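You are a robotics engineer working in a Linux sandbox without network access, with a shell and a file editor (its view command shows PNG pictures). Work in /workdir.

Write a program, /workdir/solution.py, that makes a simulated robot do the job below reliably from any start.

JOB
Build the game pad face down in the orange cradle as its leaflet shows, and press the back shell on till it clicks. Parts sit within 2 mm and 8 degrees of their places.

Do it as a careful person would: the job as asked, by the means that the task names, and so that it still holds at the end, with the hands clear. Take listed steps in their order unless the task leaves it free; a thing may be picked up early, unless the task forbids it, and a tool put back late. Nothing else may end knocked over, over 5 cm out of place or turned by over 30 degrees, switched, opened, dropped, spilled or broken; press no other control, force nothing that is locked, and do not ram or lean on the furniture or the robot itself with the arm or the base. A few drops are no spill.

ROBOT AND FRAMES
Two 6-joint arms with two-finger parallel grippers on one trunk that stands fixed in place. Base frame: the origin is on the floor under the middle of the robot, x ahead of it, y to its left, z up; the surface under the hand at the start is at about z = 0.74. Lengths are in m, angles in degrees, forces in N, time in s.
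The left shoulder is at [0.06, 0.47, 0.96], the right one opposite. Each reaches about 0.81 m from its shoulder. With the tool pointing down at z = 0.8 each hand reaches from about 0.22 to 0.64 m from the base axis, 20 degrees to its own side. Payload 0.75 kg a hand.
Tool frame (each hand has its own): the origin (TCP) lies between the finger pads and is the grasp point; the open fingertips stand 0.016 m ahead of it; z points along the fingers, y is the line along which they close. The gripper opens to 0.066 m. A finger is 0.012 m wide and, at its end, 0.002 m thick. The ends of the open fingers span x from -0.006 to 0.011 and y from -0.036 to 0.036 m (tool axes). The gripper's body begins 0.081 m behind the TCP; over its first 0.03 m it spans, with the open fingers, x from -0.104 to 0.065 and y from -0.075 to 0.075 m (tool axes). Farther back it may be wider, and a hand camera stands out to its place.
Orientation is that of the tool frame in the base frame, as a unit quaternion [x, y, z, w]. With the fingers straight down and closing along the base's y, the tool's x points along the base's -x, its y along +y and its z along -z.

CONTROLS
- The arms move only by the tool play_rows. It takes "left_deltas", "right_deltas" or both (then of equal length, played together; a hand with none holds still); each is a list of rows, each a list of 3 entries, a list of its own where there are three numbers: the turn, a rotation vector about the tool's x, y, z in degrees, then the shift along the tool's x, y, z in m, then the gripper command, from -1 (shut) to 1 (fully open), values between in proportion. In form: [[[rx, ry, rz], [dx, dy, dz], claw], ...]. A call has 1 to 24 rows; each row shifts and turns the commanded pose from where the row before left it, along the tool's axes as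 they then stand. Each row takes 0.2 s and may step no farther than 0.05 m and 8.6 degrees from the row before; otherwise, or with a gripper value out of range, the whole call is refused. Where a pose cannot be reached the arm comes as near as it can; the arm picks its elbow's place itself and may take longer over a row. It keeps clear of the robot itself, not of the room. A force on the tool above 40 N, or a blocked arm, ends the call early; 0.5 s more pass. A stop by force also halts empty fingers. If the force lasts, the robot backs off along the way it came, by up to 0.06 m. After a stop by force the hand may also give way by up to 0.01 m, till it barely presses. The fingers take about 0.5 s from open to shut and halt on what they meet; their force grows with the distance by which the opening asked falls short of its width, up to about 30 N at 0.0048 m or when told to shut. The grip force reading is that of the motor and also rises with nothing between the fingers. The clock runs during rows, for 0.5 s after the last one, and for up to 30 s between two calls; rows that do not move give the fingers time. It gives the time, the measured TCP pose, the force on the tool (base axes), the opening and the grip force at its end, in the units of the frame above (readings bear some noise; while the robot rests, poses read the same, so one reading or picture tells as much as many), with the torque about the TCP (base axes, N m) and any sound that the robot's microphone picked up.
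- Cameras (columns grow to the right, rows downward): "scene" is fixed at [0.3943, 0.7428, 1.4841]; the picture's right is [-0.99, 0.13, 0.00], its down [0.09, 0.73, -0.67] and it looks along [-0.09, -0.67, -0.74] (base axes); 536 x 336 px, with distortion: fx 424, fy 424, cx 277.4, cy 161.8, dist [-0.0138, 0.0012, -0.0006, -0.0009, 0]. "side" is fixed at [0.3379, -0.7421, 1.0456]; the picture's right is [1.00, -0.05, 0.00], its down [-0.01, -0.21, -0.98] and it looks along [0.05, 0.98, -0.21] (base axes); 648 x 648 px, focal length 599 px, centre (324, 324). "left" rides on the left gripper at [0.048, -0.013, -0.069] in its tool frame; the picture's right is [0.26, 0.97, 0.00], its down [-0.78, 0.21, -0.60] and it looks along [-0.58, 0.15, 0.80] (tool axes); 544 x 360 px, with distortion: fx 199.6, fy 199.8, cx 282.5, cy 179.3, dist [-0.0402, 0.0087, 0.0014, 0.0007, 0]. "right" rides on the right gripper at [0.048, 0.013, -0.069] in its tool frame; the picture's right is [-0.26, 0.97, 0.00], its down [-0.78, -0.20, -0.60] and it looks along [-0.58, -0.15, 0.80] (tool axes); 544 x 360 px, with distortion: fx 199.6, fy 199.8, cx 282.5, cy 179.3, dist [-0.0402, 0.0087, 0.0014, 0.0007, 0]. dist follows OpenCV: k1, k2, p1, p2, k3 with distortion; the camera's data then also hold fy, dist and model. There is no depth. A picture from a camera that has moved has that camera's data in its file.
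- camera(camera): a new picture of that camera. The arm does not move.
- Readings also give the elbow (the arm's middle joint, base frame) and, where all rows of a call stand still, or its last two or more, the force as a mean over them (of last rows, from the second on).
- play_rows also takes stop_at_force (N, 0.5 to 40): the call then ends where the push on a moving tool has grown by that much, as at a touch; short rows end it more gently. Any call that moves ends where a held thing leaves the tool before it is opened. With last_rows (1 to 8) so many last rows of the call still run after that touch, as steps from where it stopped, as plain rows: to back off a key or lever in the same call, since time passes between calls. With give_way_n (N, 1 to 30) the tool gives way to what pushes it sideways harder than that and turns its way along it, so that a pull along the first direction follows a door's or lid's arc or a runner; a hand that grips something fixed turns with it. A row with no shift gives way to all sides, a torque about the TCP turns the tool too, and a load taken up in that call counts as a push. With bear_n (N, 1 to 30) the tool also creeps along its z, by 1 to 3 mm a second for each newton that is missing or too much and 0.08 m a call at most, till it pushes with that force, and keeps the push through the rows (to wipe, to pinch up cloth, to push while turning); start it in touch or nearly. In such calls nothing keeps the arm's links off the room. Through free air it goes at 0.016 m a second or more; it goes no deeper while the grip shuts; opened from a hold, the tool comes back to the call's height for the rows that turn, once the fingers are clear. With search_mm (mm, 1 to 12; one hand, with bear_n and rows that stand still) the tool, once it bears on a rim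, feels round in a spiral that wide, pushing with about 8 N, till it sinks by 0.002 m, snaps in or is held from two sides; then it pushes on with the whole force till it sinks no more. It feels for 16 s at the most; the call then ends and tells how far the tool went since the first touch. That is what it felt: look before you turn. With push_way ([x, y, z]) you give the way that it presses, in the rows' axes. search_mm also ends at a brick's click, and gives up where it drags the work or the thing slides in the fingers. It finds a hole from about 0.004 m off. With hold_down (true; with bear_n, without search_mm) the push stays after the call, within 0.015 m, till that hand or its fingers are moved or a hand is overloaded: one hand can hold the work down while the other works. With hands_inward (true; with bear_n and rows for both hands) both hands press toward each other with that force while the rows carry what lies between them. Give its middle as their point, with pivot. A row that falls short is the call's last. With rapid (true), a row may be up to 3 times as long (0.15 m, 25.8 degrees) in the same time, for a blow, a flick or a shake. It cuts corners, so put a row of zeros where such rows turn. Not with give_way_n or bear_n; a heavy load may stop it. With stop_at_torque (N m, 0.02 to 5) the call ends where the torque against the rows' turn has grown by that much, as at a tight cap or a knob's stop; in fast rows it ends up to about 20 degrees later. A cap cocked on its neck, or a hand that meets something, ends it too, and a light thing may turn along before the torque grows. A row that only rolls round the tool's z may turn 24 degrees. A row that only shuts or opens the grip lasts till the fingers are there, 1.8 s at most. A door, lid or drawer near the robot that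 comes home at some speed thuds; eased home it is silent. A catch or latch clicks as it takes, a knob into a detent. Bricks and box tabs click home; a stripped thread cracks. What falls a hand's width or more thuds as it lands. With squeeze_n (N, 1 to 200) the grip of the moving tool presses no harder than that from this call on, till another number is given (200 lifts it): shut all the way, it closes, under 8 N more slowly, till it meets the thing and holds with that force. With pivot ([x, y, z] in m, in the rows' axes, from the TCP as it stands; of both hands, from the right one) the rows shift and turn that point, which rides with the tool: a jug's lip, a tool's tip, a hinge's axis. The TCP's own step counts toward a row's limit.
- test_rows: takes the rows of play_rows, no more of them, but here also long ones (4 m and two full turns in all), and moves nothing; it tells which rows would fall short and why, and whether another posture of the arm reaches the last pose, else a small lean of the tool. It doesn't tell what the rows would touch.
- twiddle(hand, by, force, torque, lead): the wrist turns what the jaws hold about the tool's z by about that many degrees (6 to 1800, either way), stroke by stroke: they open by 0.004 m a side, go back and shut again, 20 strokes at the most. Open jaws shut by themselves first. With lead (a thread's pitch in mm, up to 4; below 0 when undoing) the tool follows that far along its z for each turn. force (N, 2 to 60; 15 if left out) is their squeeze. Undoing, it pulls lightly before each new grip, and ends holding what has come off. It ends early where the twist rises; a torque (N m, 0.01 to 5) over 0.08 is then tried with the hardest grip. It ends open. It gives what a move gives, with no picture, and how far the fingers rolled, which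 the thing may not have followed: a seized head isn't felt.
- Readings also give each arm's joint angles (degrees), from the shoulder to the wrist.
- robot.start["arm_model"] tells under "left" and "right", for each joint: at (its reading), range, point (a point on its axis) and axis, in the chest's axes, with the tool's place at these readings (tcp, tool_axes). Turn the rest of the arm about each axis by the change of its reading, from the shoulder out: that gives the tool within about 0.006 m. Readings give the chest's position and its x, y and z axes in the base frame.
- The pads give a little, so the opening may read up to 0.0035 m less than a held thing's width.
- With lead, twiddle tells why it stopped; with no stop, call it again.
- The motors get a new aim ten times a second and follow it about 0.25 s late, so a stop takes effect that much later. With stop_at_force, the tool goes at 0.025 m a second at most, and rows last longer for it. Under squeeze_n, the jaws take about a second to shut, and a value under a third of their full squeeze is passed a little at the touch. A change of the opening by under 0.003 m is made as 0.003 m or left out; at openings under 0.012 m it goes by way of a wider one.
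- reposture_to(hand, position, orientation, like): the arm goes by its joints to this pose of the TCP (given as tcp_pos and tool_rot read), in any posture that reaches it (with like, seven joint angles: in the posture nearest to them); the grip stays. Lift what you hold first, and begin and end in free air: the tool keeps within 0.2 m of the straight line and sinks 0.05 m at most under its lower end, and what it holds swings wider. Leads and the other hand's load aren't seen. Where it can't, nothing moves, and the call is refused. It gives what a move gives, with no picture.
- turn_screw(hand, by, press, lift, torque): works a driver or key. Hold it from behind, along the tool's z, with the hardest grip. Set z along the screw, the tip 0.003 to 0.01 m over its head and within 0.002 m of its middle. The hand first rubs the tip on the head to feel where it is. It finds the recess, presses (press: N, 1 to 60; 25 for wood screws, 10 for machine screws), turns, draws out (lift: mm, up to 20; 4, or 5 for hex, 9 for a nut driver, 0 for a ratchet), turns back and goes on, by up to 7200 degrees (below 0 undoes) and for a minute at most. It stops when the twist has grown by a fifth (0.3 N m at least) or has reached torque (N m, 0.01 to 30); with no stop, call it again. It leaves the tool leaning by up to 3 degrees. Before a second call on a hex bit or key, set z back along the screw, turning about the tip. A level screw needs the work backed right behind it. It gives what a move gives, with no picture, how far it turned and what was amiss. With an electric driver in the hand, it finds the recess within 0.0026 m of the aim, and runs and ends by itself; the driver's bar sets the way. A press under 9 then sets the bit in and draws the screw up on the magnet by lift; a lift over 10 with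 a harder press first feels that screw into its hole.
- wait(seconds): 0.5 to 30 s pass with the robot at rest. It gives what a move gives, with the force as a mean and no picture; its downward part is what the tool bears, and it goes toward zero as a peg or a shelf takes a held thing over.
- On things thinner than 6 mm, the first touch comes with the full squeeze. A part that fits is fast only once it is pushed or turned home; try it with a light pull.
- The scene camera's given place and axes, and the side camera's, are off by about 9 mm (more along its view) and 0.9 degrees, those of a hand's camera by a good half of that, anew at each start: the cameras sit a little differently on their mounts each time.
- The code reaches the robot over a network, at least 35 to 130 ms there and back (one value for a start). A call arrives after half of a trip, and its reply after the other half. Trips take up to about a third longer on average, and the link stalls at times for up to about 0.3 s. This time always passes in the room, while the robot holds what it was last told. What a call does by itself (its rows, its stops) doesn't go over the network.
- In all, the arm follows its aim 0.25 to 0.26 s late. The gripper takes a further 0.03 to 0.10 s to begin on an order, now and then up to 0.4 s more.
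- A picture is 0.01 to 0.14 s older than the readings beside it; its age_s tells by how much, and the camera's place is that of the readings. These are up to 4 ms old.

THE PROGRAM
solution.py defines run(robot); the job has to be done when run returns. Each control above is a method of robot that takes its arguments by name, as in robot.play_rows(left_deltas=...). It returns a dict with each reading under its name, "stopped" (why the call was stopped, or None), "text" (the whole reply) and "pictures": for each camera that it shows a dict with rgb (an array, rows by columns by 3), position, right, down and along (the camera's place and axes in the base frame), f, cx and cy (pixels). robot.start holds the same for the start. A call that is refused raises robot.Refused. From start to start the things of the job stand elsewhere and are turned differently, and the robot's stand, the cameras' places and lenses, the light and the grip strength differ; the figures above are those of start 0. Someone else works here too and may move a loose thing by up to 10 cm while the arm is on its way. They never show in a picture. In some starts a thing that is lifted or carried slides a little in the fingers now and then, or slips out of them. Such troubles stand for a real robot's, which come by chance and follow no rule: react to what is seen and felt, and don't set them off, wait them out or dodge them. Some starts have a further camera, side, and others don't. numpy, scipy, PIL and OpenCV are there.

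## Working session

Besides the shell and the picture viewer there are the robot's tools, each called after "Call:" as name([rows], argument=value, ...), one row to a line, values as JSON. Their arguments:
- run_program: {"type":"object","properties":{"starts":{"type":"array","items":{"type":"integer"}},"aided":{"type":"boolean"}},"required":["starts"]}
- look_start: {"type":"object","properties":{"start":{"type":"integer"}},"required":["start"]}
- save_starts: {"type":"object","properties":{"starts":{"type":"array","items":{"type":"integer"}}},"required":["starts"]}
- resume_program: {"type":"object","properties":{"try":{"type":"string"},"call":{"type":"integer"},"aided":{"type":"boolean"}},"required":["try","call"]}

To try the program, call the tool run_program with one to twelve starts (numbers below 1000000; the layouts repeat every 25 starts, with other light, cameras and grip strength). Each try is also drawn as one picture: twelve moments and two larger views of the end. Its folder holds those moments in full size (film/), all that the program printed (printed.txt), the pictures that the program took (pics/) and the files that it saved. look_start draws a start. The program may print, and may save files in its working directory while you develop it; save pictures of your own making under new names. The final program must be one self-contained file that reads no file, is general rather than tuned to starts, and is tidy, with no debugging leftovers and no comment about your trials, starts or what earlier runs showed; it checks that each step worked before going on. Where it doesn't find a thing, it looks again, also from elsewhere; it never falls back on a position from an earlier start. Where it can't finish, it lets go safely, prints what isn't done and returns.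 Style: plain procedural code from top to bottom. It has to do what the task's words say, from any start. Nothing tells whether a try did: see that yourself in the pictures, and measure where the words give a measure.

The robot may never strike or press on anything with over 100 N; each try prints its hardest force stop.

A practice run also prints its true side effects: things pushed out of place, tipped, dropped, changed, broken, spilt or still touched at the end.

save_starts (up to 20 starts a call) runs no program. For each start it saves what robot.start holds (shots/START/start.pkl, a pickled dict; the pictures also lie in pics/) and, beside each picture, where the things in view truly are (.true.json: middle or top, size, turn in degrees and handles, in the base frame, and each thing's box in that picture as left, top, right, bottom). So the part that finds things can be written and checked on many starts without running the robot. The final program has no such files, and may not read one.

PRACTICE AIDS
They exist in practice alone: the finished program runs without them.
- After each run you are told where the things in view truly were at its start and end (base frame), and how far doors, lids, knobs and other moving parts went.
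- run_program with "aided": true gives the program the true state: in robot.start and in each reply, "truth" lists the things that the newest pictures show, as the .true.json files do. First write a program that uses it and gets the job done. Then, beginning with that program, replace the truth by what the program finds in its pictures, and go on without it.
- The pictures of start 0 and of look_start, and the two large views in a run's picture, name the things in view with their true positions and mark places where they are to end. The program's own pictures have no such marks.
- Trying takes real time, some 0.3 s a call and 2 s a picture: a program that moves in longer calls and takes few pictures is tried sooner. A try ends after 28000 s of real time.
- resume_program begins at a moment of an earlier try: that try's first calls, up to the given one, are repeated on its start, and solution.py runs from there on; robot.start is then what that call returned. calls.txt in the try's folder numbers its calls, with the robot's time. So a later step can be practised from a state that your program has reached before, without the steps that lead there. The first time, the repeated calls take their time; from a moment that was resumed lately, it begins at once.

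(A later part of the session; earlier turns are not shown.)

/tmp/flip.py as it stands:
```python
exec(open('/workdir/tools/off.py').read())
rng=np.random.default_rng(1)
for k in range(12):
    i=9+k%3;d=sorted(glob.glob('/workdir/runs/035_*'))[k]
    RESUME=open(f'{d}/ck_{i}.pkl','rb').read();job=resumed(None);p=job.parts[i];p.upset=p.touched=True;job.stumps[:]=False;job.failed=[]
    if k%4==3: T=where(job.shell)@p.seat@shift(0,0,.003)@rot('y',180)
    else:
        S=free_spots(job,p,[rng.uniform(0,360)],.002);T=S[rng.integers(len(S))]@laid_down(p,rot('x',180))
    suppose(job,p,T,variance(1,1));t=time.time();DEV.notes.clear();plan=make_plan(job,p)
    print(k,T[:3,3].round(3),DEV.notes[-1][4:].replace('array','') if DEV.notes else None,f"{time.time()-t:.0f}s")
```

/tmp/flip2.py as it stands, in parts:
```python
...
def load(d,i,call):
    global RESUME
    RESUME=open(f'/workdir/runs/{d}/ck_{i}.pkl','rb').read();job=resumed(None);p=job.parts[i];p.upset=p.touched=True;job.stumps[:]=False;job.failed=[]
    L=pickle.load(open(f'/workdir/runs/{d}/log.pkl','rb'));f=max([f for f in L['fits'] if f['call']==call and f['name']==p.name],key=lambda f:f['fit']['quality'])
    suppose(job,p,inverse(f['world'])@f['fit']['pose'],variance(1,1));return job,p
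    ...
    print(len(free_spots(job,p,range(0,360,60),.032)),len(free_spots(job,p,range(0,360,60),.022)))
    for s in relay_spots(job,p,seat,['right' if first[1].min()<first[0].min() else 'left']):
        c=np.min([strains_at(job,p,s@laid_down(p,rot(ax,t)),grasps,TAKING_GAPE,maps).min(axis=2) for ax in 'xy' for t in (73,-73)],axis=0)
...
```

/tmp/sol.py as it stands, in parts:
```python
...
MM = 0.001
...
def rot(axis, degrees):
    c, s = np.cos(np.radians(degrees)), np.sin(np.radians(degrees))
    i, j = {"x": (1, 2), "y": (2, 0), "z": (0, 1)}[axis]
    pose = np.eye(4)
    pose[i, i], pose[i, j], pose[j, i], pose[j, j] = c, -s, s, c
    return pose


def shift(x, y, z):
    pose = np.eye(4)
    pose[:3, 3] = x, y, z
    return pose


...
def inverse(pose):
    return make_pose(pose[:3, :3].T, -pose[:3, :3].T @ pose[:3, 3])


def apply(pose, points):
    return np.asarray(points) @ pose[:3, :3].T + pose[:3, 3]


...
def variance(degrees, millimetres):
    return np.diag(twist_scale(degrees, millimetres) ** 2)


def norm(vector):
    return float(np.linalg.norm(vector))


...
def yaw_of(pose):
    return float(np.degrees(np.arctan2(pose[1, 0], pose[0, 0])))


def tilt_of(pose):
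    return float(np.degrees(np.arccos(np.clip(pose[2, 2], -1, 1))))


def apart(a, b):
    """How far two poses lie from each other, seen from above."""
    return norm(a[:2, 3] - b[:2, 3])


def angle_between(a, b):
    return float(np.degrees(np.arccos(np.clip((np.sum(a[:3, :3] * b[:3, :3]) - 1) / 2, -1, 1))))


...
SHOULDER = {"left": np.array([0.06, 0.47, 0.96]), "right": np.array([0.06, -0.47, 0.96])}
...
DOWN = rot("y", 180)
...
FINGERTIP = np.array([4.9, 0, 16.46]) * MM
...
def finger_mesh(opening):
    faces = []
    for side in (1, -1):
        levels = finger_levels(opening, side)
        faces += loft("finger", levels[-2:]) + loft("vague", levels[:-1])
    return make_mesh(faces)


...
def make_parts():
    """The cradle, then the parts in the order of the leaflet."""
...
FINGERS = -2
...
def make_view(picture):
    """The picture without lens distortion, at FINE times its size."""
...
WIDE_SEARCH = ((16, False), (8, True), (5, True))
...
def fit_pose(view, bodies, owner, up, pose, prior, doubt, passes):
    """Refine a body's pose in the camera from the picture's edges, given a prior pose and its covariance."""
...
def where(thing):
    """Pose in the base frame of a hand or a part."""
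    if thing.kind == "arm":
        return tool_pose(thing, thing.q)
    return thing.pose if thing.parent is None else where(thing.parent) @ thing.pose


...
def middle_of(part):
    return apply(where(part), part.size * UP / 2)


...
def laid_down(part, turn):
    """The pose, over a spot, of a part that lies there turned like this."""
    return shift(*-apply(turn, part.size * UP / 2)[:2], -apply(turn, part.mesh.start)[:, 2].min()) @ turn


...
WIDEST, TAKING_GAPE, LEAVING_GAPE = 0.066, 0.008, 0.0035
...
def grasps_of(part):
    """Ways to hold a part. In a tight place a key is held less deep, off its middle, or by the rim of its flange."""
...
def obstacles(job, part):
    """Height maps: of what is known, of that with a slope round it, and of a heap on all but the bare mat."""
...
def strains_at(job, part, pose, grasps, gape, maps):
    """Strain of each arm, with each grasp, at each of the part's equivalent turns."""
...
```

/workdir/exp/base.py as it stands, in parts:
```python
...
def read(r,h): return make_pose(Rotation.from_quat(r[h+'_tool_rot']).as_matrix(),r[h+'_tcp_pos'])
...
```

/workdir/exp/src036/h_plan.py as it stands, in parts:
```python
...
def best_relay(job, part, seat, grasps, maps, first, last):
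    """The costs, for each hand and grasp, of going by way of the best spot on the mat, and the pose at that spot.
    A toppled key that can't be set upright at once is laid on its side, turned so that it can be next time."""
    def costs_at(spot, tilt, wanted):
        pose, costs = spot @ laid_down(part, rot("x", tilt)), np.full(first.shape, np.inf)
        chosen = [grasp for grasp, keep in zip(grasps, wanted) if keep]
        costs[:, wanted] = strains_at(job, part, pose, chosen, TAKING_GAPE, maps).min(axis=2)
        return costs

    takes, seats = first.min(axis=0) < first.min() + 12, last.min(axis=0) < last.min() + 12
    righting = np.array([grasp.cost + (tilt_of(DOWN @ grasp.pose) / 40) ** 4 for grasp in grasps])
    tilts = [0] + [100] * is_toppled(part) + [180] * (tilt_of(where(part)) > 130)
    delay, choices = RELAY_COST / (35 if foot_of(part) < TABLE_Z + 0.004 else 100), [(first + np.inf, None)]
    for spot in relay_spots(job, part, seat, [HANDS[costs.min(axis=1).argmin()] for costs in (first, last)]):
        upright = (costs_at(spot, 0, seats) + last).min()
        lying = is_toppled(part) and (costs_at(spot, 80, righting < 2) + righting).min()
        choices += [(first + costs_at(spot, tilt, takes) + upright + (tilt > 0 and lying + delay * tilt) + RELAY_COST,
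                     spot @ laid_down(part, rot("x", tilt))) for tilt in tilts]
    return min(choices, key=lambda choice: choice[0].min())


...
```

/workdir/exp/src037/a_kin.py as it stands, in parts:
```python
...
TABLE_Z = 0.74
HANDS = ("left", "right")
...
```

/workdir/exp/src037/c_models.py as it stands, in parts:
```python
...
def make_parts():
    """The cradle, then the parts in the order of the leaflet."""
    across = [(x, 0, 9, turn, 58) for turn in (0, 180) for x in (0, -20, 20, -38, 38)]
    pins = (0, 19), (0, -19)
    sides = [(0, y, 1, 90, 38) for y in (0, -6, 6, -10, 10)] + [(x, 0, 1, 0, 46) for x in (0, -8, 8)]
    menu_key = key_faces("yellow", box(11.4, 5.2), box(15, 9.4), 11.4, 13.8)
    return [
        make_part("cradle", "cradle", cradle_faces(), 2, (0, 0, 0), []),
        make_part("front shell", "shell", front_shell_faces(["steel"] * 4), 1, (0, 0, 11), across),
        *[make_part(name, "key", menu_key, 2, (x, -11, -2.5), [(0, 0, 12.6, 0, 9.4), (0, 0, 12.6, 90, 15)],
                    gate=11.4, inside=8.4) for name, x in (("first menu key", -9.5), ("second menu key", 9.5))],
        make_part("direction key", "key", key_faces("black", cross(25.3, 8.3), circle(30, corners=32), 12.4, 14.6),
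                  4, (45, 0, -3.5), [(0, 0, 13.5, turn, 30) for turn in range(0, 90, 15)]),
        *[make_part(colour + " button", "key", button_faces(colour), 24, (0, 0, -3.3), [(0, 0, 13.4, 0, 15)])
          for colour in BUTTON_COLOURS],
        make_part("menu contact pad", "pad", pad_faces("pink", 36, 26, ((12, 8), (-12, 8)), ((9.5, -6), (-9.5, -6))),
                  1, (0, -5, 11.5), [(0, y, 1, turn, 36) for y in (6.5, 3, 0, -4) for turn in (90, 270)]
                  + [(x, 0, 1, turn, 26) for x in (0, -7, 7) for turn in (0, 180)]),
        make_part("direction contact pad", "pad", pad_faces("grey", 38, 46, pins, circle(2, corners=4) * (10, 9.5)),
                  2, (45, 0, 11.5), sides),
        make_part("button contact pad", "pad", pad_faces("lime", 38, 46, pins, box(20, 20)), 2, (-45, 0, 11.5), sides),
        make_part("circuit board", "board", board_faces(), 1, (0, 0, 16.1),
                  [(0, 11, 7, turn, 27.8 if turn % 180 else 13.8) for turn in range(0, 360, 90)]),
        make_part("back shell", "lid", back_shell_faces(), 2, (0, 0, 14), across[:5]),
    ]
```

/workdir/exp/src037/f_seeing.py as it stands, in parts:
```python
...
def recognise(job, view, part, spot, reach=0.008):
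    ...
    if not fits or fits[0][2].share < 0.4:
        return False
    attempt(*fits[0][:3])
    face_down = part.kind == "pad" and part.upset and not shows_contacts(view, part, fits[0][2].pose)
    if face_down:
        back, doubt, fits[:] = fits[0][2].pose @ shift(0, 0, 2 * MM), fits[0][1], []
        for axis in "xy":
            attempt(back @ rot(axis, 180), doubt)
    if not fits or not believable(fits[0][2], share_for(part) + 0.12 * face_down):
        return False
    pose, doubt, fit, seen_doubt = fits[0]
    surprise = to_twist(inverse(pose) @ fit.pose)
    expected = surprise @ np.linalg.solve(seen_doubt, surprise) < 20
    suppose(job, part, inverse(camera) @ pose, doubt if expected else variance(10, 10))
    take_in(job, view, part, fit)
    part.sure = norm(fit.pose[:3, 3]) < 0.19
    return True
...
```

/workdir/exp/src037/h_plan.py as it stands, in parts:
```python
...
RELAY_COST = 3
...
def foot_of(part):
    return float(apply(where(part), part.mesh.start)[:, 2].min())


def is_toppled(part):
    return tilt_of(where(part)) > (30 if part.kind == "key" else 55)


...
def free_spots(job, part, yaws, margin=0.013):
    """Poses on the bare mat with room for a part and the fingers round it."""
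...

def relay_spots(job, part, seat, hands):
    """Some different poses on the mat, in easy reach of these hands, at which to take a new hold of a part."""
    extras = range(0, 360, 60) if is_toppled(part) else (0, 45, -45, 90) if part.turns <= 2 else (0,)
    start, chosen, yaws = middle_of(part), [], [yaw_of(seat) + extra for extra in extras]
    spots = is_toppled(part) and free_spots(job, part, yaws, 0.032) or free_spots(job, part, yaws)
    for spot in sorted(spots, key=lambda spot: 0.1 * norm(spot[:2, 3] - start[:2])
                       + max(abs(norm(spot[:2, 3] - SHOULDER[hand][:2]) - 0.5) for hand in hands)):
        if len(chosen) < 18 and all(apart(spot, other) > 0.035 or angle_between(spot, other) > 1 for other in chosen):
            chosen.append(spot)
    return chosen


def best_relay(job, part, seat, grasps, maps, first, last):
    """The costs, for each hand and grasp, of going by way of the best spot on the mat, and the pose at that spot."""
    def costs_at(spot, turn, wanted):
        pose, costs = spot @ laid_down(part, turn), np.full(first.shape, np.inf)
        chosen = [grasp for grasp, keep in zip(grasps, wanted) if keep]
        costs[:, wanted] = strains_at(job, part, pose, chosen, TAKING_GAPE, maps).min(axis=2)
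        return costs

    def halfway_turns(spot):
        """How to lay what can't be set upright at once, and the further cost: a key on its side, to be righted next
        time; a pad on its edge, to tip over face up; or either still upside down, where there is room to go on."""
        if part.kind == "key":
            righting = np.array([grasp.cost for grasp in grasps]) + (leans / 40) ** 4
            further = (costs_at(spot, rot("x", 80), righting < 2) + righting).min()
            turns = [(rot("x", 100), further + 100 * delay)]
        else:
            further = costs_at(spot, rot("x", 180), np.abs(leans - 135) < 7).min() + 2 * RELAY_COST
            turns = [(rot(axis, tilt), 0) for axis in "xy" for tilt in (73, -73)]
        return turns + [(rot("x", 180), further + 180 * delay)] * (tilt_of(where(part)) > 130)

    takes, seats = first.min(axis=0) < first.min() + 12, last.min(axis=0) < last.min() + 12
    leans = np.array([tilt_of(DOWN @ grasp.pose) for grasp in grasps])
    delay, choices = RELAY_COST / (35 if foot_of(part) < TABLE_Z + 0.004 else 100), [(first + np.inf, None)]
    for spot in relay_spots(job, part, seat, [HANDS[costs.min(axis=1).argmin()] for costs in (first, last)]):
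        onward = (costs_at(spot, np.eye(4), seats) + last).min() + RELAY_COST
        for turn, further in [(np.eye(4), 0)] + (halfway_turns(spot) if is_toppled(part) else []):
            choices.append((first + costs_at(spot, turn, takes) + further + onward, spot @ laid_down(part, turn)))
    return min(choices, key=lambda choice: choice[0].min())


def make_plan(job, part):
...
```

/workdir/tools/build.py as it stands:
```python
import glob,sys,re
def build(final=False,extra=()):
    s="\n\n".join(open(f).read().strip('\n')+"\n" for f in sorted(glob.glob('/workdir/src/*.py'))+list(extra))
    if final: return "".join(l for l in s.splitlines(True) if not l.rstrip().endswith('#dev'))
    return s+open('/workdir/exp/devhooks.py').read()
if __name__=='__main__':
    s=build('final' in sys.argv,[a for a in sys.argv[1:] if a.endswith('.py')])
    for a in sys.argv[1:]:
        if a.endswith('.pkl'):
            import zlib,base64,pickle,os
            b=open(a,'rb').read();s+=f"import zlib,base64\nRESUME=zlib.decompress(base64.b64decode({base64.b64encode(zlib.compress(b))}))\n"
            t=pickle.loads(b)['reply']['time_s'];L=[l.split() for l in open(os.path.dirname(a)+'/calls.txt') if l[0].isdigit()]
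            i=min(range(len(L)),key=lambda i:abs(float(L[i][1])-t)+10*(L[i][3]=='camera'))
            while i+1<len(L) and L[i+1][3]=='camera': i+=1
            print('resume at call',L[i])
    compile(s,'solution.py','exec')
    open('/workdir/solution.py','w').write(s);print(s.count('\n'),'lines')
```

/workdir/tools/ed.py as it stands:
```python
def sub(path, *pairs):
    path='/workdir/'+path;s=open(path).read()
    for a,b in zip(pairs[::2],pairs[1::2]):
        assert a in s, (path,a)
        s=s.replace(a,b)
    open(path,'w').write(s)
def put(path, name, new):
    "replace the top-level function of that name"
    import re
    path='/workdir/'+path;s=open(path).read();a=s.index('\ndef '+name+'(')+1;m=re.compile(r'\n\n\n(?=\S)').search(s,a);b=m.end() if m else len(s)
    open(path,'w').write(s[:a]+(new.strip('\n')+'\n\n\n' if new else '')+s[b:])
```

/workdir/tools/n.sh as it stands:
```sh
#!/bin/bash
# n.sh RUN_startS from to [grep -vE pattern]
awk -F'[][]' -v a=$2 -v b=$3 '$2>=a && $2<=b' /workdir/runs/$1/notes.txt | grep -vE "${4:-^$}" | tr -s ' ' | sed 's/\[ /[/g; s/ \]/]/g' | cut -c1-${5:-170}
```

View /workdir/v/a.png

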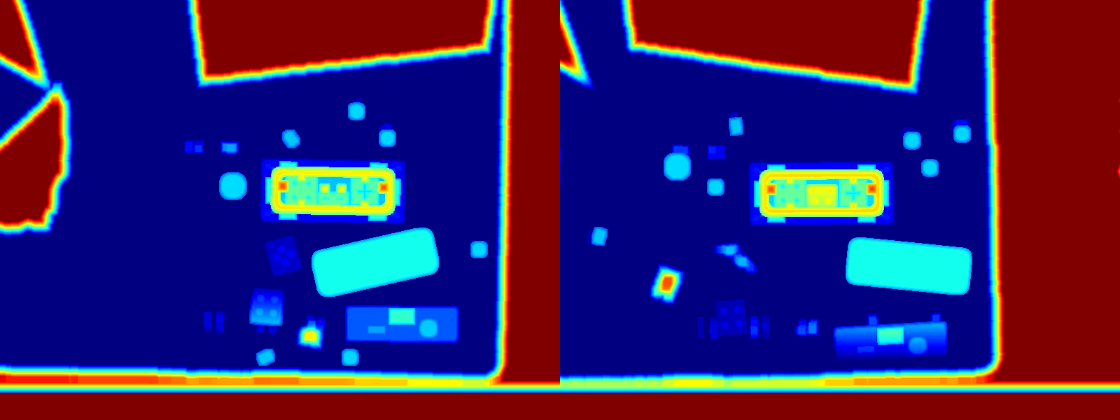

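```bash
cd /workdir && export OMP_NUM_THREADS=1 OPENBLAS_NUM_THREADS=1 && grep "plan menu" runs/037_start406/notes.txt | sed -n 4,16p | sed 's/array//;s/menu contact pad//' | cut -c1-150; python - <<'E'
exec(open('tools/ed.py').read())
sub('src/h_plan.py','''            righting = np.array([grasp.cost for grasp in grasps]) + (leans / 40) ** 4
''','''            righting = np.array([grasp.cost + (tilt_of(DOWN @ grasp.pose) / 40) ** 4 for grasp in grasps])
''','''            further = costs_at(spot, rot("x", 180), np.abs(leans - 135) < 7).min() + 2 * RELAY_COST
''','''            flipping = np.array([grasp.pose[2, 0] < -0.6 for grasp in grasps])
            further = costs_at(spot, rot("x", 180), flipping).min() + 2 * RELAY_COST
''','''    leans = np.array([tilt_of(DOWN @ grasp.pose) for grasp in grasps])
''','')
put('src/h_plan.py','relay_spots','''
def relay_spots(job, part, seat, hands):
    """Some different poses on the mat, in easy reach of these hands, at which to take a new hold of a part."""
    extras = range(0, 360, 60) if is_toppled(part) else (0, 45, -45, 90) if part.turns <= 2 else (0,)
    start, chosen, yaws = middle_of(part), [], [yaw_of(seat) + extra for extra in extras]
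    spots = is_toppled(part) and free_spots(job, part, yaws, 0.032) or free_spots(job, part, yaws)
    most = 72 if is_toppled(part) and part.kind == "pad" else 18
    for spot in sorted(spots, key=lambda spot: 0.1 * norm(spot[:2, 3] - start[:2])
                       + max(abs(norm(spot[:2, 3] - SHOULDER[hand][:2]) - 0.5) for hand in hands)):
        if len(chosen) < most and all(apart(spot, old) > 0.035 or angle_between(spot, old) > 1 for old in chosen):
            chosen.append(spot)
    return chosen
''')
E
sed -i '/for s in relay_spots/,+2d' /tmp/flip2.py; time python /tmp/flip2.py 2>&1 | sed 's/np.float64//g' | cut -c1-200; python /tmp/flip.py | cut -c1-150
```

```text
[96] plan  right w26.0 g8 c0.0 lean 180 tilt 174 cost 27.10 spot (([ 0.5 , -0.24]), 180) q [ 34.  40.  90.   7.  46. -14.]
[98] plan  right w26.0 g8 c0.0 lean 180 tilt 174 cost 27.13 spot (([ 0.5 , -0.24]), 180) q [ 34.  40.  90.   7.  46. -14.]
[101] plan  right w26.0 g8 c0.0 lean 180 tilt 174 cost 27.15 spot (([ 0.5 , -0.24]), 180) q [ 33.  39.  92.   7.  45. -14.]
[114] plan  right w36.0 g8 c0.8 lean 138 tilt 180 cost 16.33 spot (([ 0.47, -0.23]), 73) q [11. 57. 69. 41. 74. 53.]
[116] plan  right w36.0 g8 c0.1 lean 180 tilt 173 cost 27.47 spot (([ 0.5 , -0.24]), 180) q [30. 45. 80. -8. 55. 96.]
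[119] plan  right w36.0 g8 c0.1 lean 180 tilt 173 cost 27.38 spot (([ 0.5 , -0.24]), 180) q [30. 45. 80. -8. 55. 96.]
[132] plan  right w36.0 g8 c0.8 lean 138 tilt 180 cost 16.26 spot (([ 0.47, -0.23]), 73) q [11. 57. 69. 41. 74. 53.]
[134] plan  right w36.0 g8 c0.1 lean 180 tilt 173 cost 27.55 spot (([ 0.5 , -0.24]), 180) q [30. 45. 80. -8. 55. 96.]
[137] plan  right w36.0 g8 c0.1 lean 180 tilt 173 cost 27.38 spot (([ 0.5 , -0.24]), 180) q [30. 45. 80. -8. 55. 96.]
[150] plan  right w36.0 g8 c0.8 lean 138 tilt 180 cost 16.27 spot (([ 0.47, -0.23]), 73) q [11. 56. 70. 41. 74. 53.]
[152] plan  right w36.0 g8 c0.1 lean 180 tilt 173 cost 27.50 spot (([ 0.5 , -0.24]), 180) q [30. 45. 81. -8. 55. 96.]
[155] plan  right w36.0 g8 c0.1 lean 180 tilt 173 cost 27.38 spot (([ 0.5 , -0.24]), 180) q [30. 45. 80. -8. 55. 96.]
[168] plan  right w36.0 g8 c0.8 lean 138 tilt 180 cost 16.34 spot (([ 0.47, -0.23]), 73) q [11. 57. 70. 41. 74. 53.]
('037_start406', 9, 116) [ 0.5  -0.24  0.74] [(124, array([inf, 5.4])), (138, array([inf, 3.1])), (152, array([inf, 0.6]))]
[0] plan menu contact pad right w36.0 g8 c0.8 lean 138 tilt 173 cost 15.53 spot (array([ 0.47, -0.27]), 73) q [13. 54. 72. 36. 70. 56.]
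2156 2662
('037_start410', 10, 151) [0.35 0.05 0.74] [(124, array([32.5,  inf])), (138, array([1.6, 1.7])), (152, array([0.8, 0.9]))]
[0] plan direction contact pad left w46.0 g8 c0.0 lean 180 tilt 179 cost 28.33 spot (array([0.35, 0.05]), 180) q [-55.  47.  76.  -1.  57. -84.]
152 590
0 [ 0.54 -0.14  0.74] plan menu contact pad right w26.0 g8 c0.0 lean 138 tilt 180 cost 16.90 spot (([ 0.47, -0.12]), 73) q [ 43.  47.  92. -76.  26. -
1 [ 0.58 -0.12  0.74] plan direction contact pad right w46.0 g8 c0.1 lean 138 tilt 180 cost 12.91 spot (([ 0.56, -0.12]), 73) q [28. 49. 86. 71. 16. 9
2 [0.36 0.05 0.74] plan button contact pad left w38.0 g8 c0.0 lean 138 tilt 180 cost 9.29 spot (([0.46, 0.27]), 73) q [-39.  45.  95. -65.  44. -60.] 
3 [0.46 0.04 0.77] plan menu contact pad left w36.0 g8 c0.8 lean 138 tilt 180 cost 10.28 spot (([0.42, 0.23]), 73) q [-61.  49.  80.  58.  43.  78.] 2
4 [ 0.37 -0.01  0.74] plan direction contact pad left w38.0 g8 c0.2 lean 138 tilt 180 cost 10.76 spot (([0.35, 0.  ]), 73) q [-43.  56.  72. -53.  53.
5 [0.37 0.14 0.74] plan button contact pad left w38.0 g8 c0.0 lean 138 tilt 180 cost 10.13 spot (([0.37, 0.21]), 73) q [-30.  54.  75. -35.  79. -42.]
6 [0.4  0.24 0.74] plan menu contact pad left w26.0 g8 c0.0 lean 124 tilt 180 cost 12.74 spot (([ 0.41, -0.06]), 73) q [ -60.   40.  123.   89.   54. 
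7 [ 0.47 -0.1   0.77] plan direction contact pad right w38.0 g8 c0.2 lean 180 tilt 180 cost 19.26 spot (([ 0.36, -0.14]), 180) q [42. 51. 63.  0. 66. 
8 [ 0.56 -0.06  0.74] plan button contact pad right w46.0 g8 c0.0 lean 138 tilt 180 cost 13.57 spot (([ 0.56, -0.07]), 73) q [  47.   57.   69.  -54. 
9 [0.5  0.   0.74] plan menu contact pad left w36.0 g8 c0.0 lean 138 tilt 180 cost 10.13 spot (([0.4, 0. ]), 73) q [-38.  55.  72. -57.  29. -97.] 2s
10 [0.43 0.04 0.74] plan direction contact pad left w38.0 g8 c0.0 lean 138 tilt 180 cost 10.55 spot (([0.4 , 0.06]), 73) q [-64.  64.  54.  45.  71.  
11 [ 0.52 -0.02  0.77] plan button contact pad left w38.0 g8 c0.2 lean 138 tilt 180 cost 14.30 spot (([0.42, 0.06]), 73) q [-58.  66.  45.  45.  53.  
real	0m5.704s
user	0m5.591s
sys	0m0.112s
```

```bash
cd /workdir && export OMP_NUM_THREADS=1 OPENBLAS_NUM_THREADS=1 && sed -n 1,6p /tmp/flip2.py > /tmp/flip3.py && cat >> /tmp/flip3.py <<'E'
for a in (('037_start410',10,151),('037_start406',9,116)):
    job,p=load(*a);grasps,maps=[g for g in grasps_of(p) if 120<tilt_of(DOWN@g.pose)<140],obstacles(job,p);seat=where(job.shell)@p.seat
    first=strains_at(job,p,where(p),grasps,TAKING_GAPE,maps).min(axis=2)
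    c=np.min([strains_at(job,p,s@laid_down(p,rot(ax,t)),grasps,TAKING_GAPE,maps).min(axis=2) for ax in 'xy' for t in (73,-73) for s in relay_spots(job,p,seat,['left' if '410' in a[0] else 'right'])],axis=0)
    print(yaw_of(where(p)))
    for i,g in enumerate(grasps):
        if c[:,i].min()<15 or first[:,i].min()<8: print(round(g.width*1e3),apply(g.pose,FINGERTIP).round(4)*1e3,g.pose[2,0].round(2),first[:,i].round(1),c[:,i].round(1))
E
python /tmp/flip3.py
```

```text
29.733963112400374
38 [-0.  -2.1  2.6] 0.83 [inf inf] [2.7 inf]
38 [-0.  -1.7  2.9] 0.67 [inf 1.7] [inf inf]
38 [0.  1.7 2.9] -0.67 [ inf 15.8] [2.7 inf]
38 [0.  2.1 2.6] -0.83 [inf inf] [1.6 1.8]
38 [-0.  -7.7  2.9] 0.67 [inf 1.8] [inf inf]
38 [ 0.  -4.3  2.9] -0.67 [inf 1.7] [ 2.7 38. ]
38 [ 0.  -3.9  2.6] -0.83 [inf inf] [1.6 1.8]
38 [-0.   3.9  2.6] 0.83 [inf inf] [ 1.6 16.6]
38 [-0.   4.3  2.9] 0.67 [inf 1.7] [inf inf]
38 [0.  7.7 2.9] -0.67 [ inf 15.8] [3.5 inf]
38 [0.  8.1 2.6] -0.83 [inf inf] [1.6 1.8]
38 [ -0.  -11.7   2.9] 0.67 [inf 1.8] [inf inf]
38 [ 0.  -8.3  2.9] -0.67 [inf 1.7] [ 2.6 25.7]
38 [ 0.  -7.9  2.6] -0.83 [inf inf] [1.6 1.8]
38 [-0.   7.9  2.6] 0.83 [inf inf] [1.6 4.3]
38 [-0.   8.3  2.9] 0.67 [inf 1.7] [inf inf]
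38 [ 0.  12.1  2.6] -0.83 [inf inf] [1.6 1.9]
46 [-1.7  0.   2.9] 0.67 [1.6 2.4] [inf inf]
46 [1.7 0.  2.9] -0.67 [21.4  inf] [3.4 inf]
46 [2.1 0.  2.6] -0.83 [inf inf] [1.6 2.3]
46 [-9.7  0.   2.9] 0.67 [1.6 2.4] [inf inf]
46 [-6.3  0.   2.9] -0.67 [20.4  inf] [2.8 4.3]
46 [-5.9  0.   2.6] -0.83 [inf inf] [1.6 2.3]
46 [5.9 0.  2.6] 0.83 [inf inf] [1.6 2.5]
46 [6.3 0.  2.9] 0.67 [1.6 2.4] [inf inf]
46 [10.1  0.   2.6] -0.83 [inf inf] [1.6 2.3]
-150.70816281816195
36 [0.  8.2 2.9] -0.67 [inf 4.8] [42.7 44.7]
36 [0.  8.6 2.6] -0.83 [inf inf] [1.6 2.1]
36 [0.  8.6 2.6] 0.83 [inf 5.8] [inf inf]
36 [0.  8.2 2.9] 0.67 [inf 3.1] [inf inf]
36 [-0.   4.8  2.9] -0.67 [inf inf] [2.9 4.3]
36 [-0.   4.4  2.6] -0.83 [inf inf] [1.6 1.6]
36 [0.  4.7 2.9] -0.67 [inf 4.6] [32.4 34.7]
36 [0.  5.1 2.6] -0.83 [inf inf] [1.6 1.7]
36 [0.  5.1 2.6] 0.83 [inf 5.7] [inf inf]
36 [0.  4.7 2.9] 0.67 [inf 3.5] [inf inf]
36 [-0.   1.3  2.9] -0.67 [inf inf] [4.  6.8]
36 [-0.   0.9  2.6] -0.83 [inf inf] [1.6 1.6]
36 [0.  1.7 2.9] -0.67 [inf 4.5] [23.  25.5]
36 [0.  2.1 2.6] -0.83 [inf inf] [1.6 1.6]
36 [0.  2.1 2.6] 0.83 [inf 5.5] [42.2 44.2]
36 [0.  1.7 2.9] 0.67 [inf 3.8] [inf inf]
36 [-0.  -2.1  2.6] -0.83 [inf inf] [1.6 1.6]
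36 [ 0.  -2.3  2.9] -0.67 [inf 4.4] [3.6 6.5]
36 [ 0.  -1.9  2.6] -0.83 [inf inf] [1.6 1.6]
36 [ 0.  -1.9  2.6] 0.83 [inf 5.4] [30.4 32.7]
36 [ 0.  -2.3  2.9] 0.67 [inf 4.3] [inf inf]
36 [-0.  -6.1  2.6] -0.83 [inf inf] [1.6 1.7]
26 [1.7 0.  2.9] -0.67 [inf inf] [3.1 3.8]
26 [2.1 0.  2.6] -0.83 [inf inf] [1.6 1.8]
26 [-1.7  0.   2.9] -0.67 [inf inf] [3.1 3.8]
26 [-2.1  0.   2.6] -0.83 [inf inf] [1.6 1.8]
26 [-5.3  0.   2.9] -0.67 [inf inf] [2.7 3.3]
26 [-4.9  0.   2.6] -0.83 [inf inf] [1.6 1.8]
26 [-4.9 -0.   2.6] 0.83 [inf inf] [2. 3.]
26 [-9.1  0.   2.6] -0.83 [inf inf] [1.6 1.9]
26 [4.9 0.  2.6] 0.83 [inf inf] [2. 3.]
26 [9.1 0.  2.6] -0.83 [inf inf] [1.6 1.9]
26 [5.3 0.  2.9] -0.67 [inf inf] [2.7 3.3]
26 [4.9 0.  2.6] -0.83 [inf inf] [1.6 1.8]
```

```bash
cd /workdir && export OMP_NUM_THREADS=1 OPENBLAS_NUM_THREADS=1 && python - <<'E'
exec(open('tools/ed.py').read())
put('src/h_plan.py','best_relay','''
def best_relay(job, part, seat, grasps, maps, first, last):
    """The costs, for each hand and grasp, of going by way of the best spot on the mat, and the pose at that spot.
    What can't be set upright at once goes halfway: a key on its side, a pad on its edge, from where it tips over.
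    If there is no room even for that, it is moved upside down to where there is."""
    def costs_at(spot, turn, wanted):
        pose, costs = spot @ laid_down(part, turn), np.full(first.shape, np.inf)
        chosen = [grasp for grasp, keep in zip(grasps, wanted) if keep]
        costs[:, wanted] = strains_at(job, part, pose, chosen, TAKING_GAPE, maps).min(axis=2)
        return costs

    takes, seats = first.min(axis=0) < first.min() + 12, last.min(axis=0) < last.min() + 12
    spots = relay_spots(job, part, seat, [HANDS[costs.min(axis=1).argmin()] for costs in (first, last)])
    edges = [rot(axis, tilt) for axis in "xy" for tilt in (73, -73) if is_toppled(part) and part.kind == "pad"]
    slanted = np.array([abs(grasp.pose[2, 0]) > 0.6 and grasp.pose[2, 2] > 0 for grasp in grasps])
    tipping = np.min([first + np.inf] + [costs_at(*way, slanted) for way in product(spots, edges)], axis=0)
    righting = np.array([grasp.cost + (tilt_of(DOWN @ grasp.pose) / 40) ** 4 for grasp in grasps])
    delay, choices = RELAY_COST / (35 if foot_of(part) < TABLE_Z + 0.004 else 100), [(first + np.inf, None)]
    for spot in spots:
        upright, ways = (costs_at(spot, np.eye(4), seats) + last).min() + RELAY_COST, [(np.eye(4), 0)]
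        if edges:
            lying = (2 * costs_at(spot, rot("x", 180), slanted) + tipping).min()
            ways += [(edge, 0) for edge in edges] + [(rot("x", 180), lying + RELAY_COST)]
        elif is_toppled(part):
            lying = (costs_at(spot, rot("x", 80), righting < 2) + righting).min()
            ways += [(rot("x", tilt), lying + delay * tilt) for tilt in (100, 180)[:1 + (tilt_of(where(part)) > 130)]]
        choices += [(first + costs_at(spot, turn, takes) + further + upright, spot @ laid_down(part, turn))
                    for turn, further in ways]
    return min(choices, key=lambda choice: choice[0].min())
''')
E
grep -n "def tilt_of" -A3 src/a_kin.py; time python /tmp/flip2.py 2>&1 | sed 's/np.float64//g' | grep plan | cut -c1-200; python /tmp/flip.py | sed 's/contact pad//; s/ q .*\]//' | cut -c1-150; python tools/plancases.py 0 1 2 3 4 5 > /tmp/new.txt; mv src /tmp/srcnew; cp -r exp/src036 src; python tools/plancases.py 0 1 2 3 4 5 > /tmp/old.txt; rm -r src; mv /tmp/srcnew src; diff /tmp/old.txt /tmp/new.txt; wc -l /tmp/new.txt
```

```text
82:def tilt_of(pose):
83-    return float(np.degrees(np.arccos(np.clip(pose[2, 2], -1, 1))))
84-
85-
[0] plan menu contact pad right w36.0 g8 c0.8 lean 138 tilt 173 cost 15.53 spot (array([ 0.47, -0.27]), 73) q [13. 54. 72. 36. 70. 56.]
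[0] plan direction contact pad left w46.0 g8 c0.0 lean 180 tilt 179 cost 14.57 spot (array([0.35, 0.08]), 180) q [-55.  47.  76.  -1.  57. -84.]
0 [ 0.54 -0.14  0.74] plan menu  right w36.0 g8 c0.0 lean 166 tilt 180 cost 14.71 spot (([0.36, 0.05]), 180) 4s
1 [ 0.58 -0.12  0.74] plan direction  right w46.0 g8 c0.1 lean 138 tilt 180 cost 12.91 spot (([ 0.56, -0.12]), 73) 3s
2 [0.36 0.05 0.74] plan button  left w38.0 g8 c0.0 lean 138 tilt 180 cost 9.29 spot (([0.46, 0.27]), 73) 4s
3 [0.46 0.04 0.77] plan menu  left w36.0 g8 c0.8 lean 138 tilt 180 cost 10.28 spot (([0.42, 0.23]), 73) 4s
4 [ 0.37 -0.01  0.74] plan direction  left w38.0 g8 c0.2 lean 138 tilt 180 cost 10.76 spot (([0.35, 0.  ]), 73) 4s
5 [0.37 0.14 0.74] plan button  left w38.0 g8 c0.0 lean 138 tilt 180 cost 10.13 spot (([0.37, 0.21]), 73) 4s
6 [0.4  0.24 0.74] plan menu  left w26.0 g8 c0.0 lean 124 tilt 180 cost 12.74 spot (([ 0.41, -0.06]), 73) 4s
7 [ 0.47 -0.1   0.77] plan direction  right w38.0 g8 c0.2 lean 180 tilt 180 cost 15.58 spot (([ 0.36, -0.14]), 180) 3s
8 [ 0.56 -0.06  0.74] plan button  right w46.0 g8 c0.0 lean 138 tilt 180 cost 13.57 spot (([ 0.56, -0.07]), 73) 3s
9 [0.5  0.   0.74] plan menu  left w36.0 g8 c0.0 lean 138 tilt 180 cost 10.13 spot (([0.4, 0. ]), 73) 3s
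10 [0.43 0.04 0.74] plan direction  left w38.0 g8 c0.0 lean 138 tilt 180 cost 10.55 spot (([0.4 , 0.06]), 73) 4s
11 [ 0.52 -0.02  0.77] plan button  left w38.0 g8 c0.2 lean 138 tilt 180 cost 14.30 spot (([0.42, 0.06]), 73) 3s
6 /tmp/new.txt
real	0m7.701s
user	0m7.627s
sys	0m0.070s
```

```bash
cd /workdir && export OMP_NUM_THREADS=1 OPENBLAS_NUM_THREADS=1 && bash tools/n.sh 037_start409 108 135 "track\|nudge\|s0\.[0-5]\|none" 140 | sed 's/direction contact pad/dcp/' | tail -32
```

```text
[133] recognise dcp s0.76 q0.53 n69 t0.02 d0.27 [0.52 2.77 9.61 2.83 -3.61 0.77]
[135] track front shell s0.95 q0.68 n1049 t0.02 d0.20 [0.03 -0.03 -0.03 0.14 0. -0.1]
[135] recognise dcp s0.34 q0.20 n188 t0.02 d0.18 [6.34 -7.38 -4.46 0.79 -4.81 5.61]
[135] recognise dcp s0.37 q0.24 n157 t0.03 d0.18 [1.18 6.45 -0.18 -0.95 -3.8 2.41]
[135] recognise dcp s0.34 q0.18 n188 t0.02 d0.18 [8.01 2.03 -1.11 -0.98 -3.46 4.87]
[135] recognise dcp none
[135] recognise dcp s0.35 q0.24 n142 t0.03 d0.18 [0. 4.18 4.82 -1.18 -2.44 0.91]
[135] recognise dcp s0.28 q0.14 n146 t0.02 d0.19 [10.89 -16.17 -0.43 -1.52 -0.41 0.08]
[135] recognise dcp s0.44 q0.33 n84 t0.06 d0.20 [-6.18 -1.31 -0.04 -7.36 -2.05 -9.33]
[135] recognise dcp s0.38 q0.20 n206 t0.02 d0.18 [-14.34 5.03 -0.65 -0.83 0.45 3.42]
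[135] recognise dcp s0.50 q0.38 n92 t0.06 d0.19 [-11.07 -3.81 -0.38 -5.46 -1.86 -7.78]
[135] recognise dcp s0.53 q0.40 n88 t0.06 d0.19 [-1.93 0.77 0.07 0.78 -0.01 -0.63]
[135] recognise dcp s0.53 q0.40 n88 t0.06 d0.19 [1.93 -0.77 0.07 -0.78 0.01 -0.63]
[135] recognise dcp s0.27 q0.12 n129 t0.04 d0.17 [-5.14 2.82 -4.04 -0.82 1.4 -0.41]
[135] recognise dcp s0.26 q0.13 n133 t0.04 d0.17 [-9.11 -4.42 1.24 1.51 -2.51 4.74]
[135] recognise dcp s0.31 q0.14 n129 t0.04 d0.17 [-8.56 -6.84 -4.18 -0.86 0.1 -0.61]
[135] recognise dcp s0.25 q0.11 n117 t0.02 d0.15 [-0.97 -10.42 2.18 1.19 -0.12 5.81]
[135] recognise dcp s0.31 q0.12 n139 t0.01 d0.16 [9.45 -5.28 -2.18 0.37 2.82 1.38]
[135] recognise dcp s0.28 q0.11 n153 t0.02 d0.15 [-10.97 -6.68 -2.79 1.42 -3.83 9.]
[135] recognise dcp s0.32 q0.13 n135 t0.01 d0.16 [11.57 -5.54 -4.39 0.89 1.46 1.98]
[135] recognise dcp s0.33 q0.16 n98 t0.02 d0.18 [-2.12 -9.74 -5.71 -1.32 3.39 -5.49]
[135] recognise dcp s0.36 q0.18 n52 t0.03 d0.27 [-4.62 4.2 4.36 0.75 1.14 0.27]
[135] recognise dcp s0.60 q0.37 n98 t0.07 d0.28 [8.86 -1.21 4.94 3.53 0.51 1.78]
[135] recognise dcp s0.30 q0.17 n55 t0.03 d0.28 [-1.32 1.11 7.12 1.75 -1.08 -2.19]
[135] recognise dcp s0.34 q0.19 n64 t0.04 d0.28 [-1.32 13.95 7.55 -1.05 -0.82 -2.33]
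[135] recognise dcp s0.35 q0.16 n54 t0.03 d0.27 [-3.55 4.77 10.45 1.99 1.57 -0.11]
[135] recognise dcp s0.26 q0.09 n42 t0.06 d0.27 [4.64 5.76 -2.52 0.95 0.49 0.63]
[135] recognise dcp s0.26 q0.09 n42 t0.06 d0.27 [5.53 1.6 -6.21 2.02 -0.3 1.98]
[135] recognise dcp s0.48 q0.33 n77 t0.04 d0.26 [2.2 6.22 7.99 -0. 3. 2.46]
[135] recognise dcp s0.57 q0.36 n84 t0.03 d0.26 [14.17 4.05 11.45 -1.09 10.12 3.63]
[135] recognise dcp s0.69 q0.52 n71 t0.04 d0.25 [-1.4 -1.39 1.87 0.12 -2.84 -1.84]
[135] recognise dcp s0.69 q0.52 n71 t0.04 d0.25 [1.34 1.36 1.8 -0.12 2.88 -1.83]
```

```bash
cd /workdir && export OMP_NUM_THREADS=1 OPENBLAS_NUM_THREADS=1 && bash tools/n.sh 037_start409 108 150 "track\|nudge\|s0\.[0-6]\|none" 130 | sed 's/direction contact pad/dcp/' | head -24; python tools/see.py 037_start409 v/a.png 3 420 114 114:direction_contact 116 116:direction_contact 133 133:direction_contact:m60
```

```text
[108] FORCED DROP dcp [323.47 0.48 759.2]
[109] LOST dcp TRUE [353, 40, 742] y-123 t0
[111] nudge [0. -2.87 -0.57 0. 3.44 -0.01] miss [0.31 -0.59 1.15]
[115] track front shell s0.98 q0.73 n512 t0.01 d0.32 [-0.05 -0.07 0.22 0.84 1.67 -0.36]
[115] recognise dcp s0.50 q0.33 n93 t0.03 d0.29 [-11.41 -2.81 2.52 -1.04 1.4 -2.45]
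[115] recognise dcp s0.52 q0.33 n99 t0.03 d0.30 [-3.77 -2.88 2.07 -2.24 -1.8 -2.65]
[115] recognise dcp s0.52 q0.36 n88 t0.03 d0.30 [-13.03 -1.17 -3.47 -3.61 -2.03 -4.82]
[115] recognise dcp s0.64 q0.44 n115 t0.03 d0.30 [5.87 -6.37 -4.21 8.08 -3.4 4.32]
[115] recognise dcp s0.49 q0.29 n90 t0.04 d0.30 [1.34 -3.26 3.77 -5.69 -2.38 -7.87]
[115] recognise dcp none
[115] recognise dcp s0.61 q0.41 n113 t0.03 d0.30 [6.39 -6.52 -10.37 3.92 -2.39 2.32]
[115] recognise dcp s0.47 q0.31 n48 t0.07 d0.30 [-11.82 -0.65 -1.69 -7.43 3.65 -6.61]
[115] recognise dcp s0.64 q0.44 n115 t0.03 d0.30 [5.87 -6.37 -4.21 8.08 -3.4 4.32]
[115] recognise dcp s0.80 q0.56 n98 t0.04 d0.30 [0.53 0.31 -0.08 -4.15 -0.93 1.44]
[115] recognise dcp s0.80 q0.56 n98 t0.04 d0.30 [-0.53 -0.31 -0.08 4.15 0.93 1.44]
[115] plan dcp left w46.0 g8 c0.1 lean 124 tilt 171 cost 13.50 spot (array([0.31, 0.18]), 73) q [-65. 57. 66. 65
[117] track front shell s0.97 q0.70 n1043 t0.02 d0.16 [-0.17 0.11 0.35 -0.31 -0.52 -0.22]
[117] recognise dcp s0.27 q0.22 n57 t0.03 d0.15 [-0.67 -1.07 3.14 1.34 3.82 -5.74]
[117] recognise dcp s0.35 q0.30 n110 t0.02 d0.15 [0.89 1.37 8.75 1.21 2.49 -4.07]
[117] recognise dcp s0.33 q0.15 n131 t0.02 d0.15 [3.02 12.57 11.04 -1.88 2.61 -3.68]
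[117] recognise dcp s0.47 q0.26 n173 t0.02 d0.15 [6.13 3.81 -1.09 -4.16 0.61 -2.05]
[117] recognise dcp s0.24 q0.11 n73 t0.02 d0.15 [-2.45 -4.5 0.89 -0.23 4.19 -4.89]
[117] recognise dcp s0.28 q0.12 n139 t0.02 d0.14 [-2.3 -14.39 -1.1 2.62 0.38 0.87]
[117] recognise dcp s0.25 q0.11 n89 t0.02 d0.15 [-3.02 6.21 5.2 0.01 3.8 -3.56]
```

View /workdir/v/a.png

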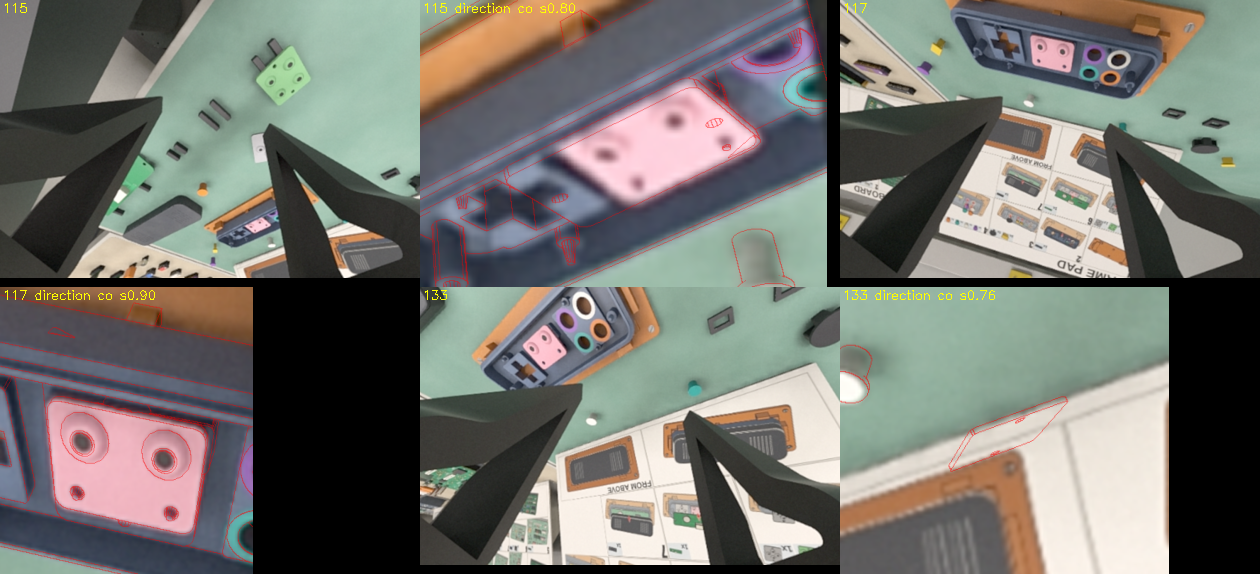

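```bash
cd /workdir && export OMP_NUM_THREADS=1 OPENBLAS_NUM_THREADS=1 && cat > /tmp/fd.py <<'E'
exec(open('/workdir/tools/off.py').read())
T=[];F=[]
for f in sorted(glob.glob('/workdir/runs/03[67]_*/log.pkl')):
    L=pickle.load(open(f,'rb'));best={}
    for x in L['fits']:
        W=inverse(x['world'])@x['fit']['pose']
        if 'contact pad' in x['name'] and x['what']=='recognise' and tilt_of(W)>100 and x['fit']['tint']<.06:
            t=[t for t in L['calls'][x['call']-1][2].get('truth',[]) if t['name']==x['name']]
            ok=bool(t) and norm(t[0]['centre']-W[:3,3])<.02 and t[0]['tilt']>100
            k=x['call'],ok
            if k not in best or x['fit']['quality']>best[k][3]: best[k]=(f.split('/')[3],x['call'],x['fit']['share'],x['fit']['quality'],x['fit']['count'],norm(x['fit']['pose'][:3,3]))
    for (c,ok),v in best.items(): (T if ok else F).append(v)
print(len(T),len(F))
for v in sorted(T,key=lambda v:v[2])[:8]: print('T',v[:2],np.round(v[2:],2))
for v in sorted(F,key=lambda v:-v[2])[:12]: print('F',v[:2],np.round(v[2:],2))
E
python /tmp/fd.py; cat > /tmp/fd2.py <<'E'
exec(open('/workdir/tools/off.py').read())
d='035_start442';L=pickle.load(open(f'/workdir/runs/{d}/log.pkl','rb'));P={p.name:p for p in make_parts()};pad=P['menu contact pad']
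for c in (296,300,302,305,326,329):
    x=max([f for f in L['fits'] if f['call']==c and f['name']==pad.name],key=lambda f:f['fit']['quality'])
    pic=dict(next(iter(L['calls'][c-1][2]['pictures'].values())));pic['rgb']=cv2.imdecode(pic['rgb'],1);v=make_view(pic);v.image*=x['gains']
    for ax in 'xy':
        pose=x['fit']['pose']@shift(0,0,2*MM)@rot(ax,180)
        B=[(0,pad.mesh,pose),(FINGERS,finger_mesh(x['opening']),x['eye'])]+[(1,P[n].mesh,x['world']@T) for n,T in x['others'].items() if n!=pad.name]
        f=fit_pose(v,B,0,x['world'][:3,2],pose,pose,variance((8,8,15),(15,15,4)),WIDE_SEARCH);print(c,ax,round(f.share,2),round(f.quality,2),f.count,round(tilt_of(inverse(x['world'])@f.pose)),end=' | ')
    print()
E
python /tmp/fd2.py
```

```text
40 18
T ('036_start402', 201) [  0.76   0.61 146.     0.25]
T ('037_start409', 196) [  0.99   0.85 262.     0.14]
T ('037_start409', 194) [  0.99   0.77 265.     0.17]
T ('036_start405', 81) [  0.99   0.89 168.     0.16]
T ('037_start406', 116) [  1.     0.83 203.     0.14]
T ('037_start406', 188) [  1.     0.83 205.     0.14]
T ('037_start406', 134) [  1.     0.86 209.     0.14]
T ('036_start400', 136) [  1.     0.93 157.     0.2 ]
F ('036_start402', 132) [  1.     0.93 146.     0.2 ]
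F ('036_start402', 134) [  1.     0.81 209.     0.16]
F ('036_start403', 205) [  1.     0.95 153.     0.2 ]
F ('036_start403', 207) [  1.     0.9  223.     0.16]
F ('036_start404', 175) [  1.     0.95 153.     0.2 ]
F ('037_start410', 192) [  1.     0.94 222.     0.16]
F ('037_start410', 273) [  1.     0.93 237.     0.14]
F ('036_start404', 177) [  0.99   0.51 199.     0.16]
F ('037_start409', 127) [ 0.97  0.45 64.    0.57]
F ('037_start409', 129) [ 0.91  0.82 87.    0.46]
F ('037_start409', 131) [ 0.81  0.54 82.    0.26]
F ('037_start409', 117) [ 0.81  0.58 87.    0.34]
296 x 0.94 0.81 84 166 | 296 y 0.95 0.75 105 169 | 
300 x 0.87 0.78 110 155 | 300 y 1.0 0.88 126 155 | 
302 x 0.83 0.74 139 154 | 302 y 1.0 0.81 167 154 | 
305 x 0.85 0.75 150 154 | 305 y 0.98 0.77 181 154 | 
326 x 0.85 0.74 159 172 | 326 y 1.0 0.86 184 172 | 
329 x 0.79 0.66 99 175 | 329 y 0.98 0.82 117 174 | 
```

```bash
cd /workdir && export OMP_NUM_THREADS=1 OPENBLAS_NUM_THREADS=1 && sed -i 's/share_for(part) + 0.12 \* face_down/share_for(part) + 0.28 * face_down/' src/f_seeing.py && python tools/build.py exp/drops2.py
```

```text
2231 lines
```

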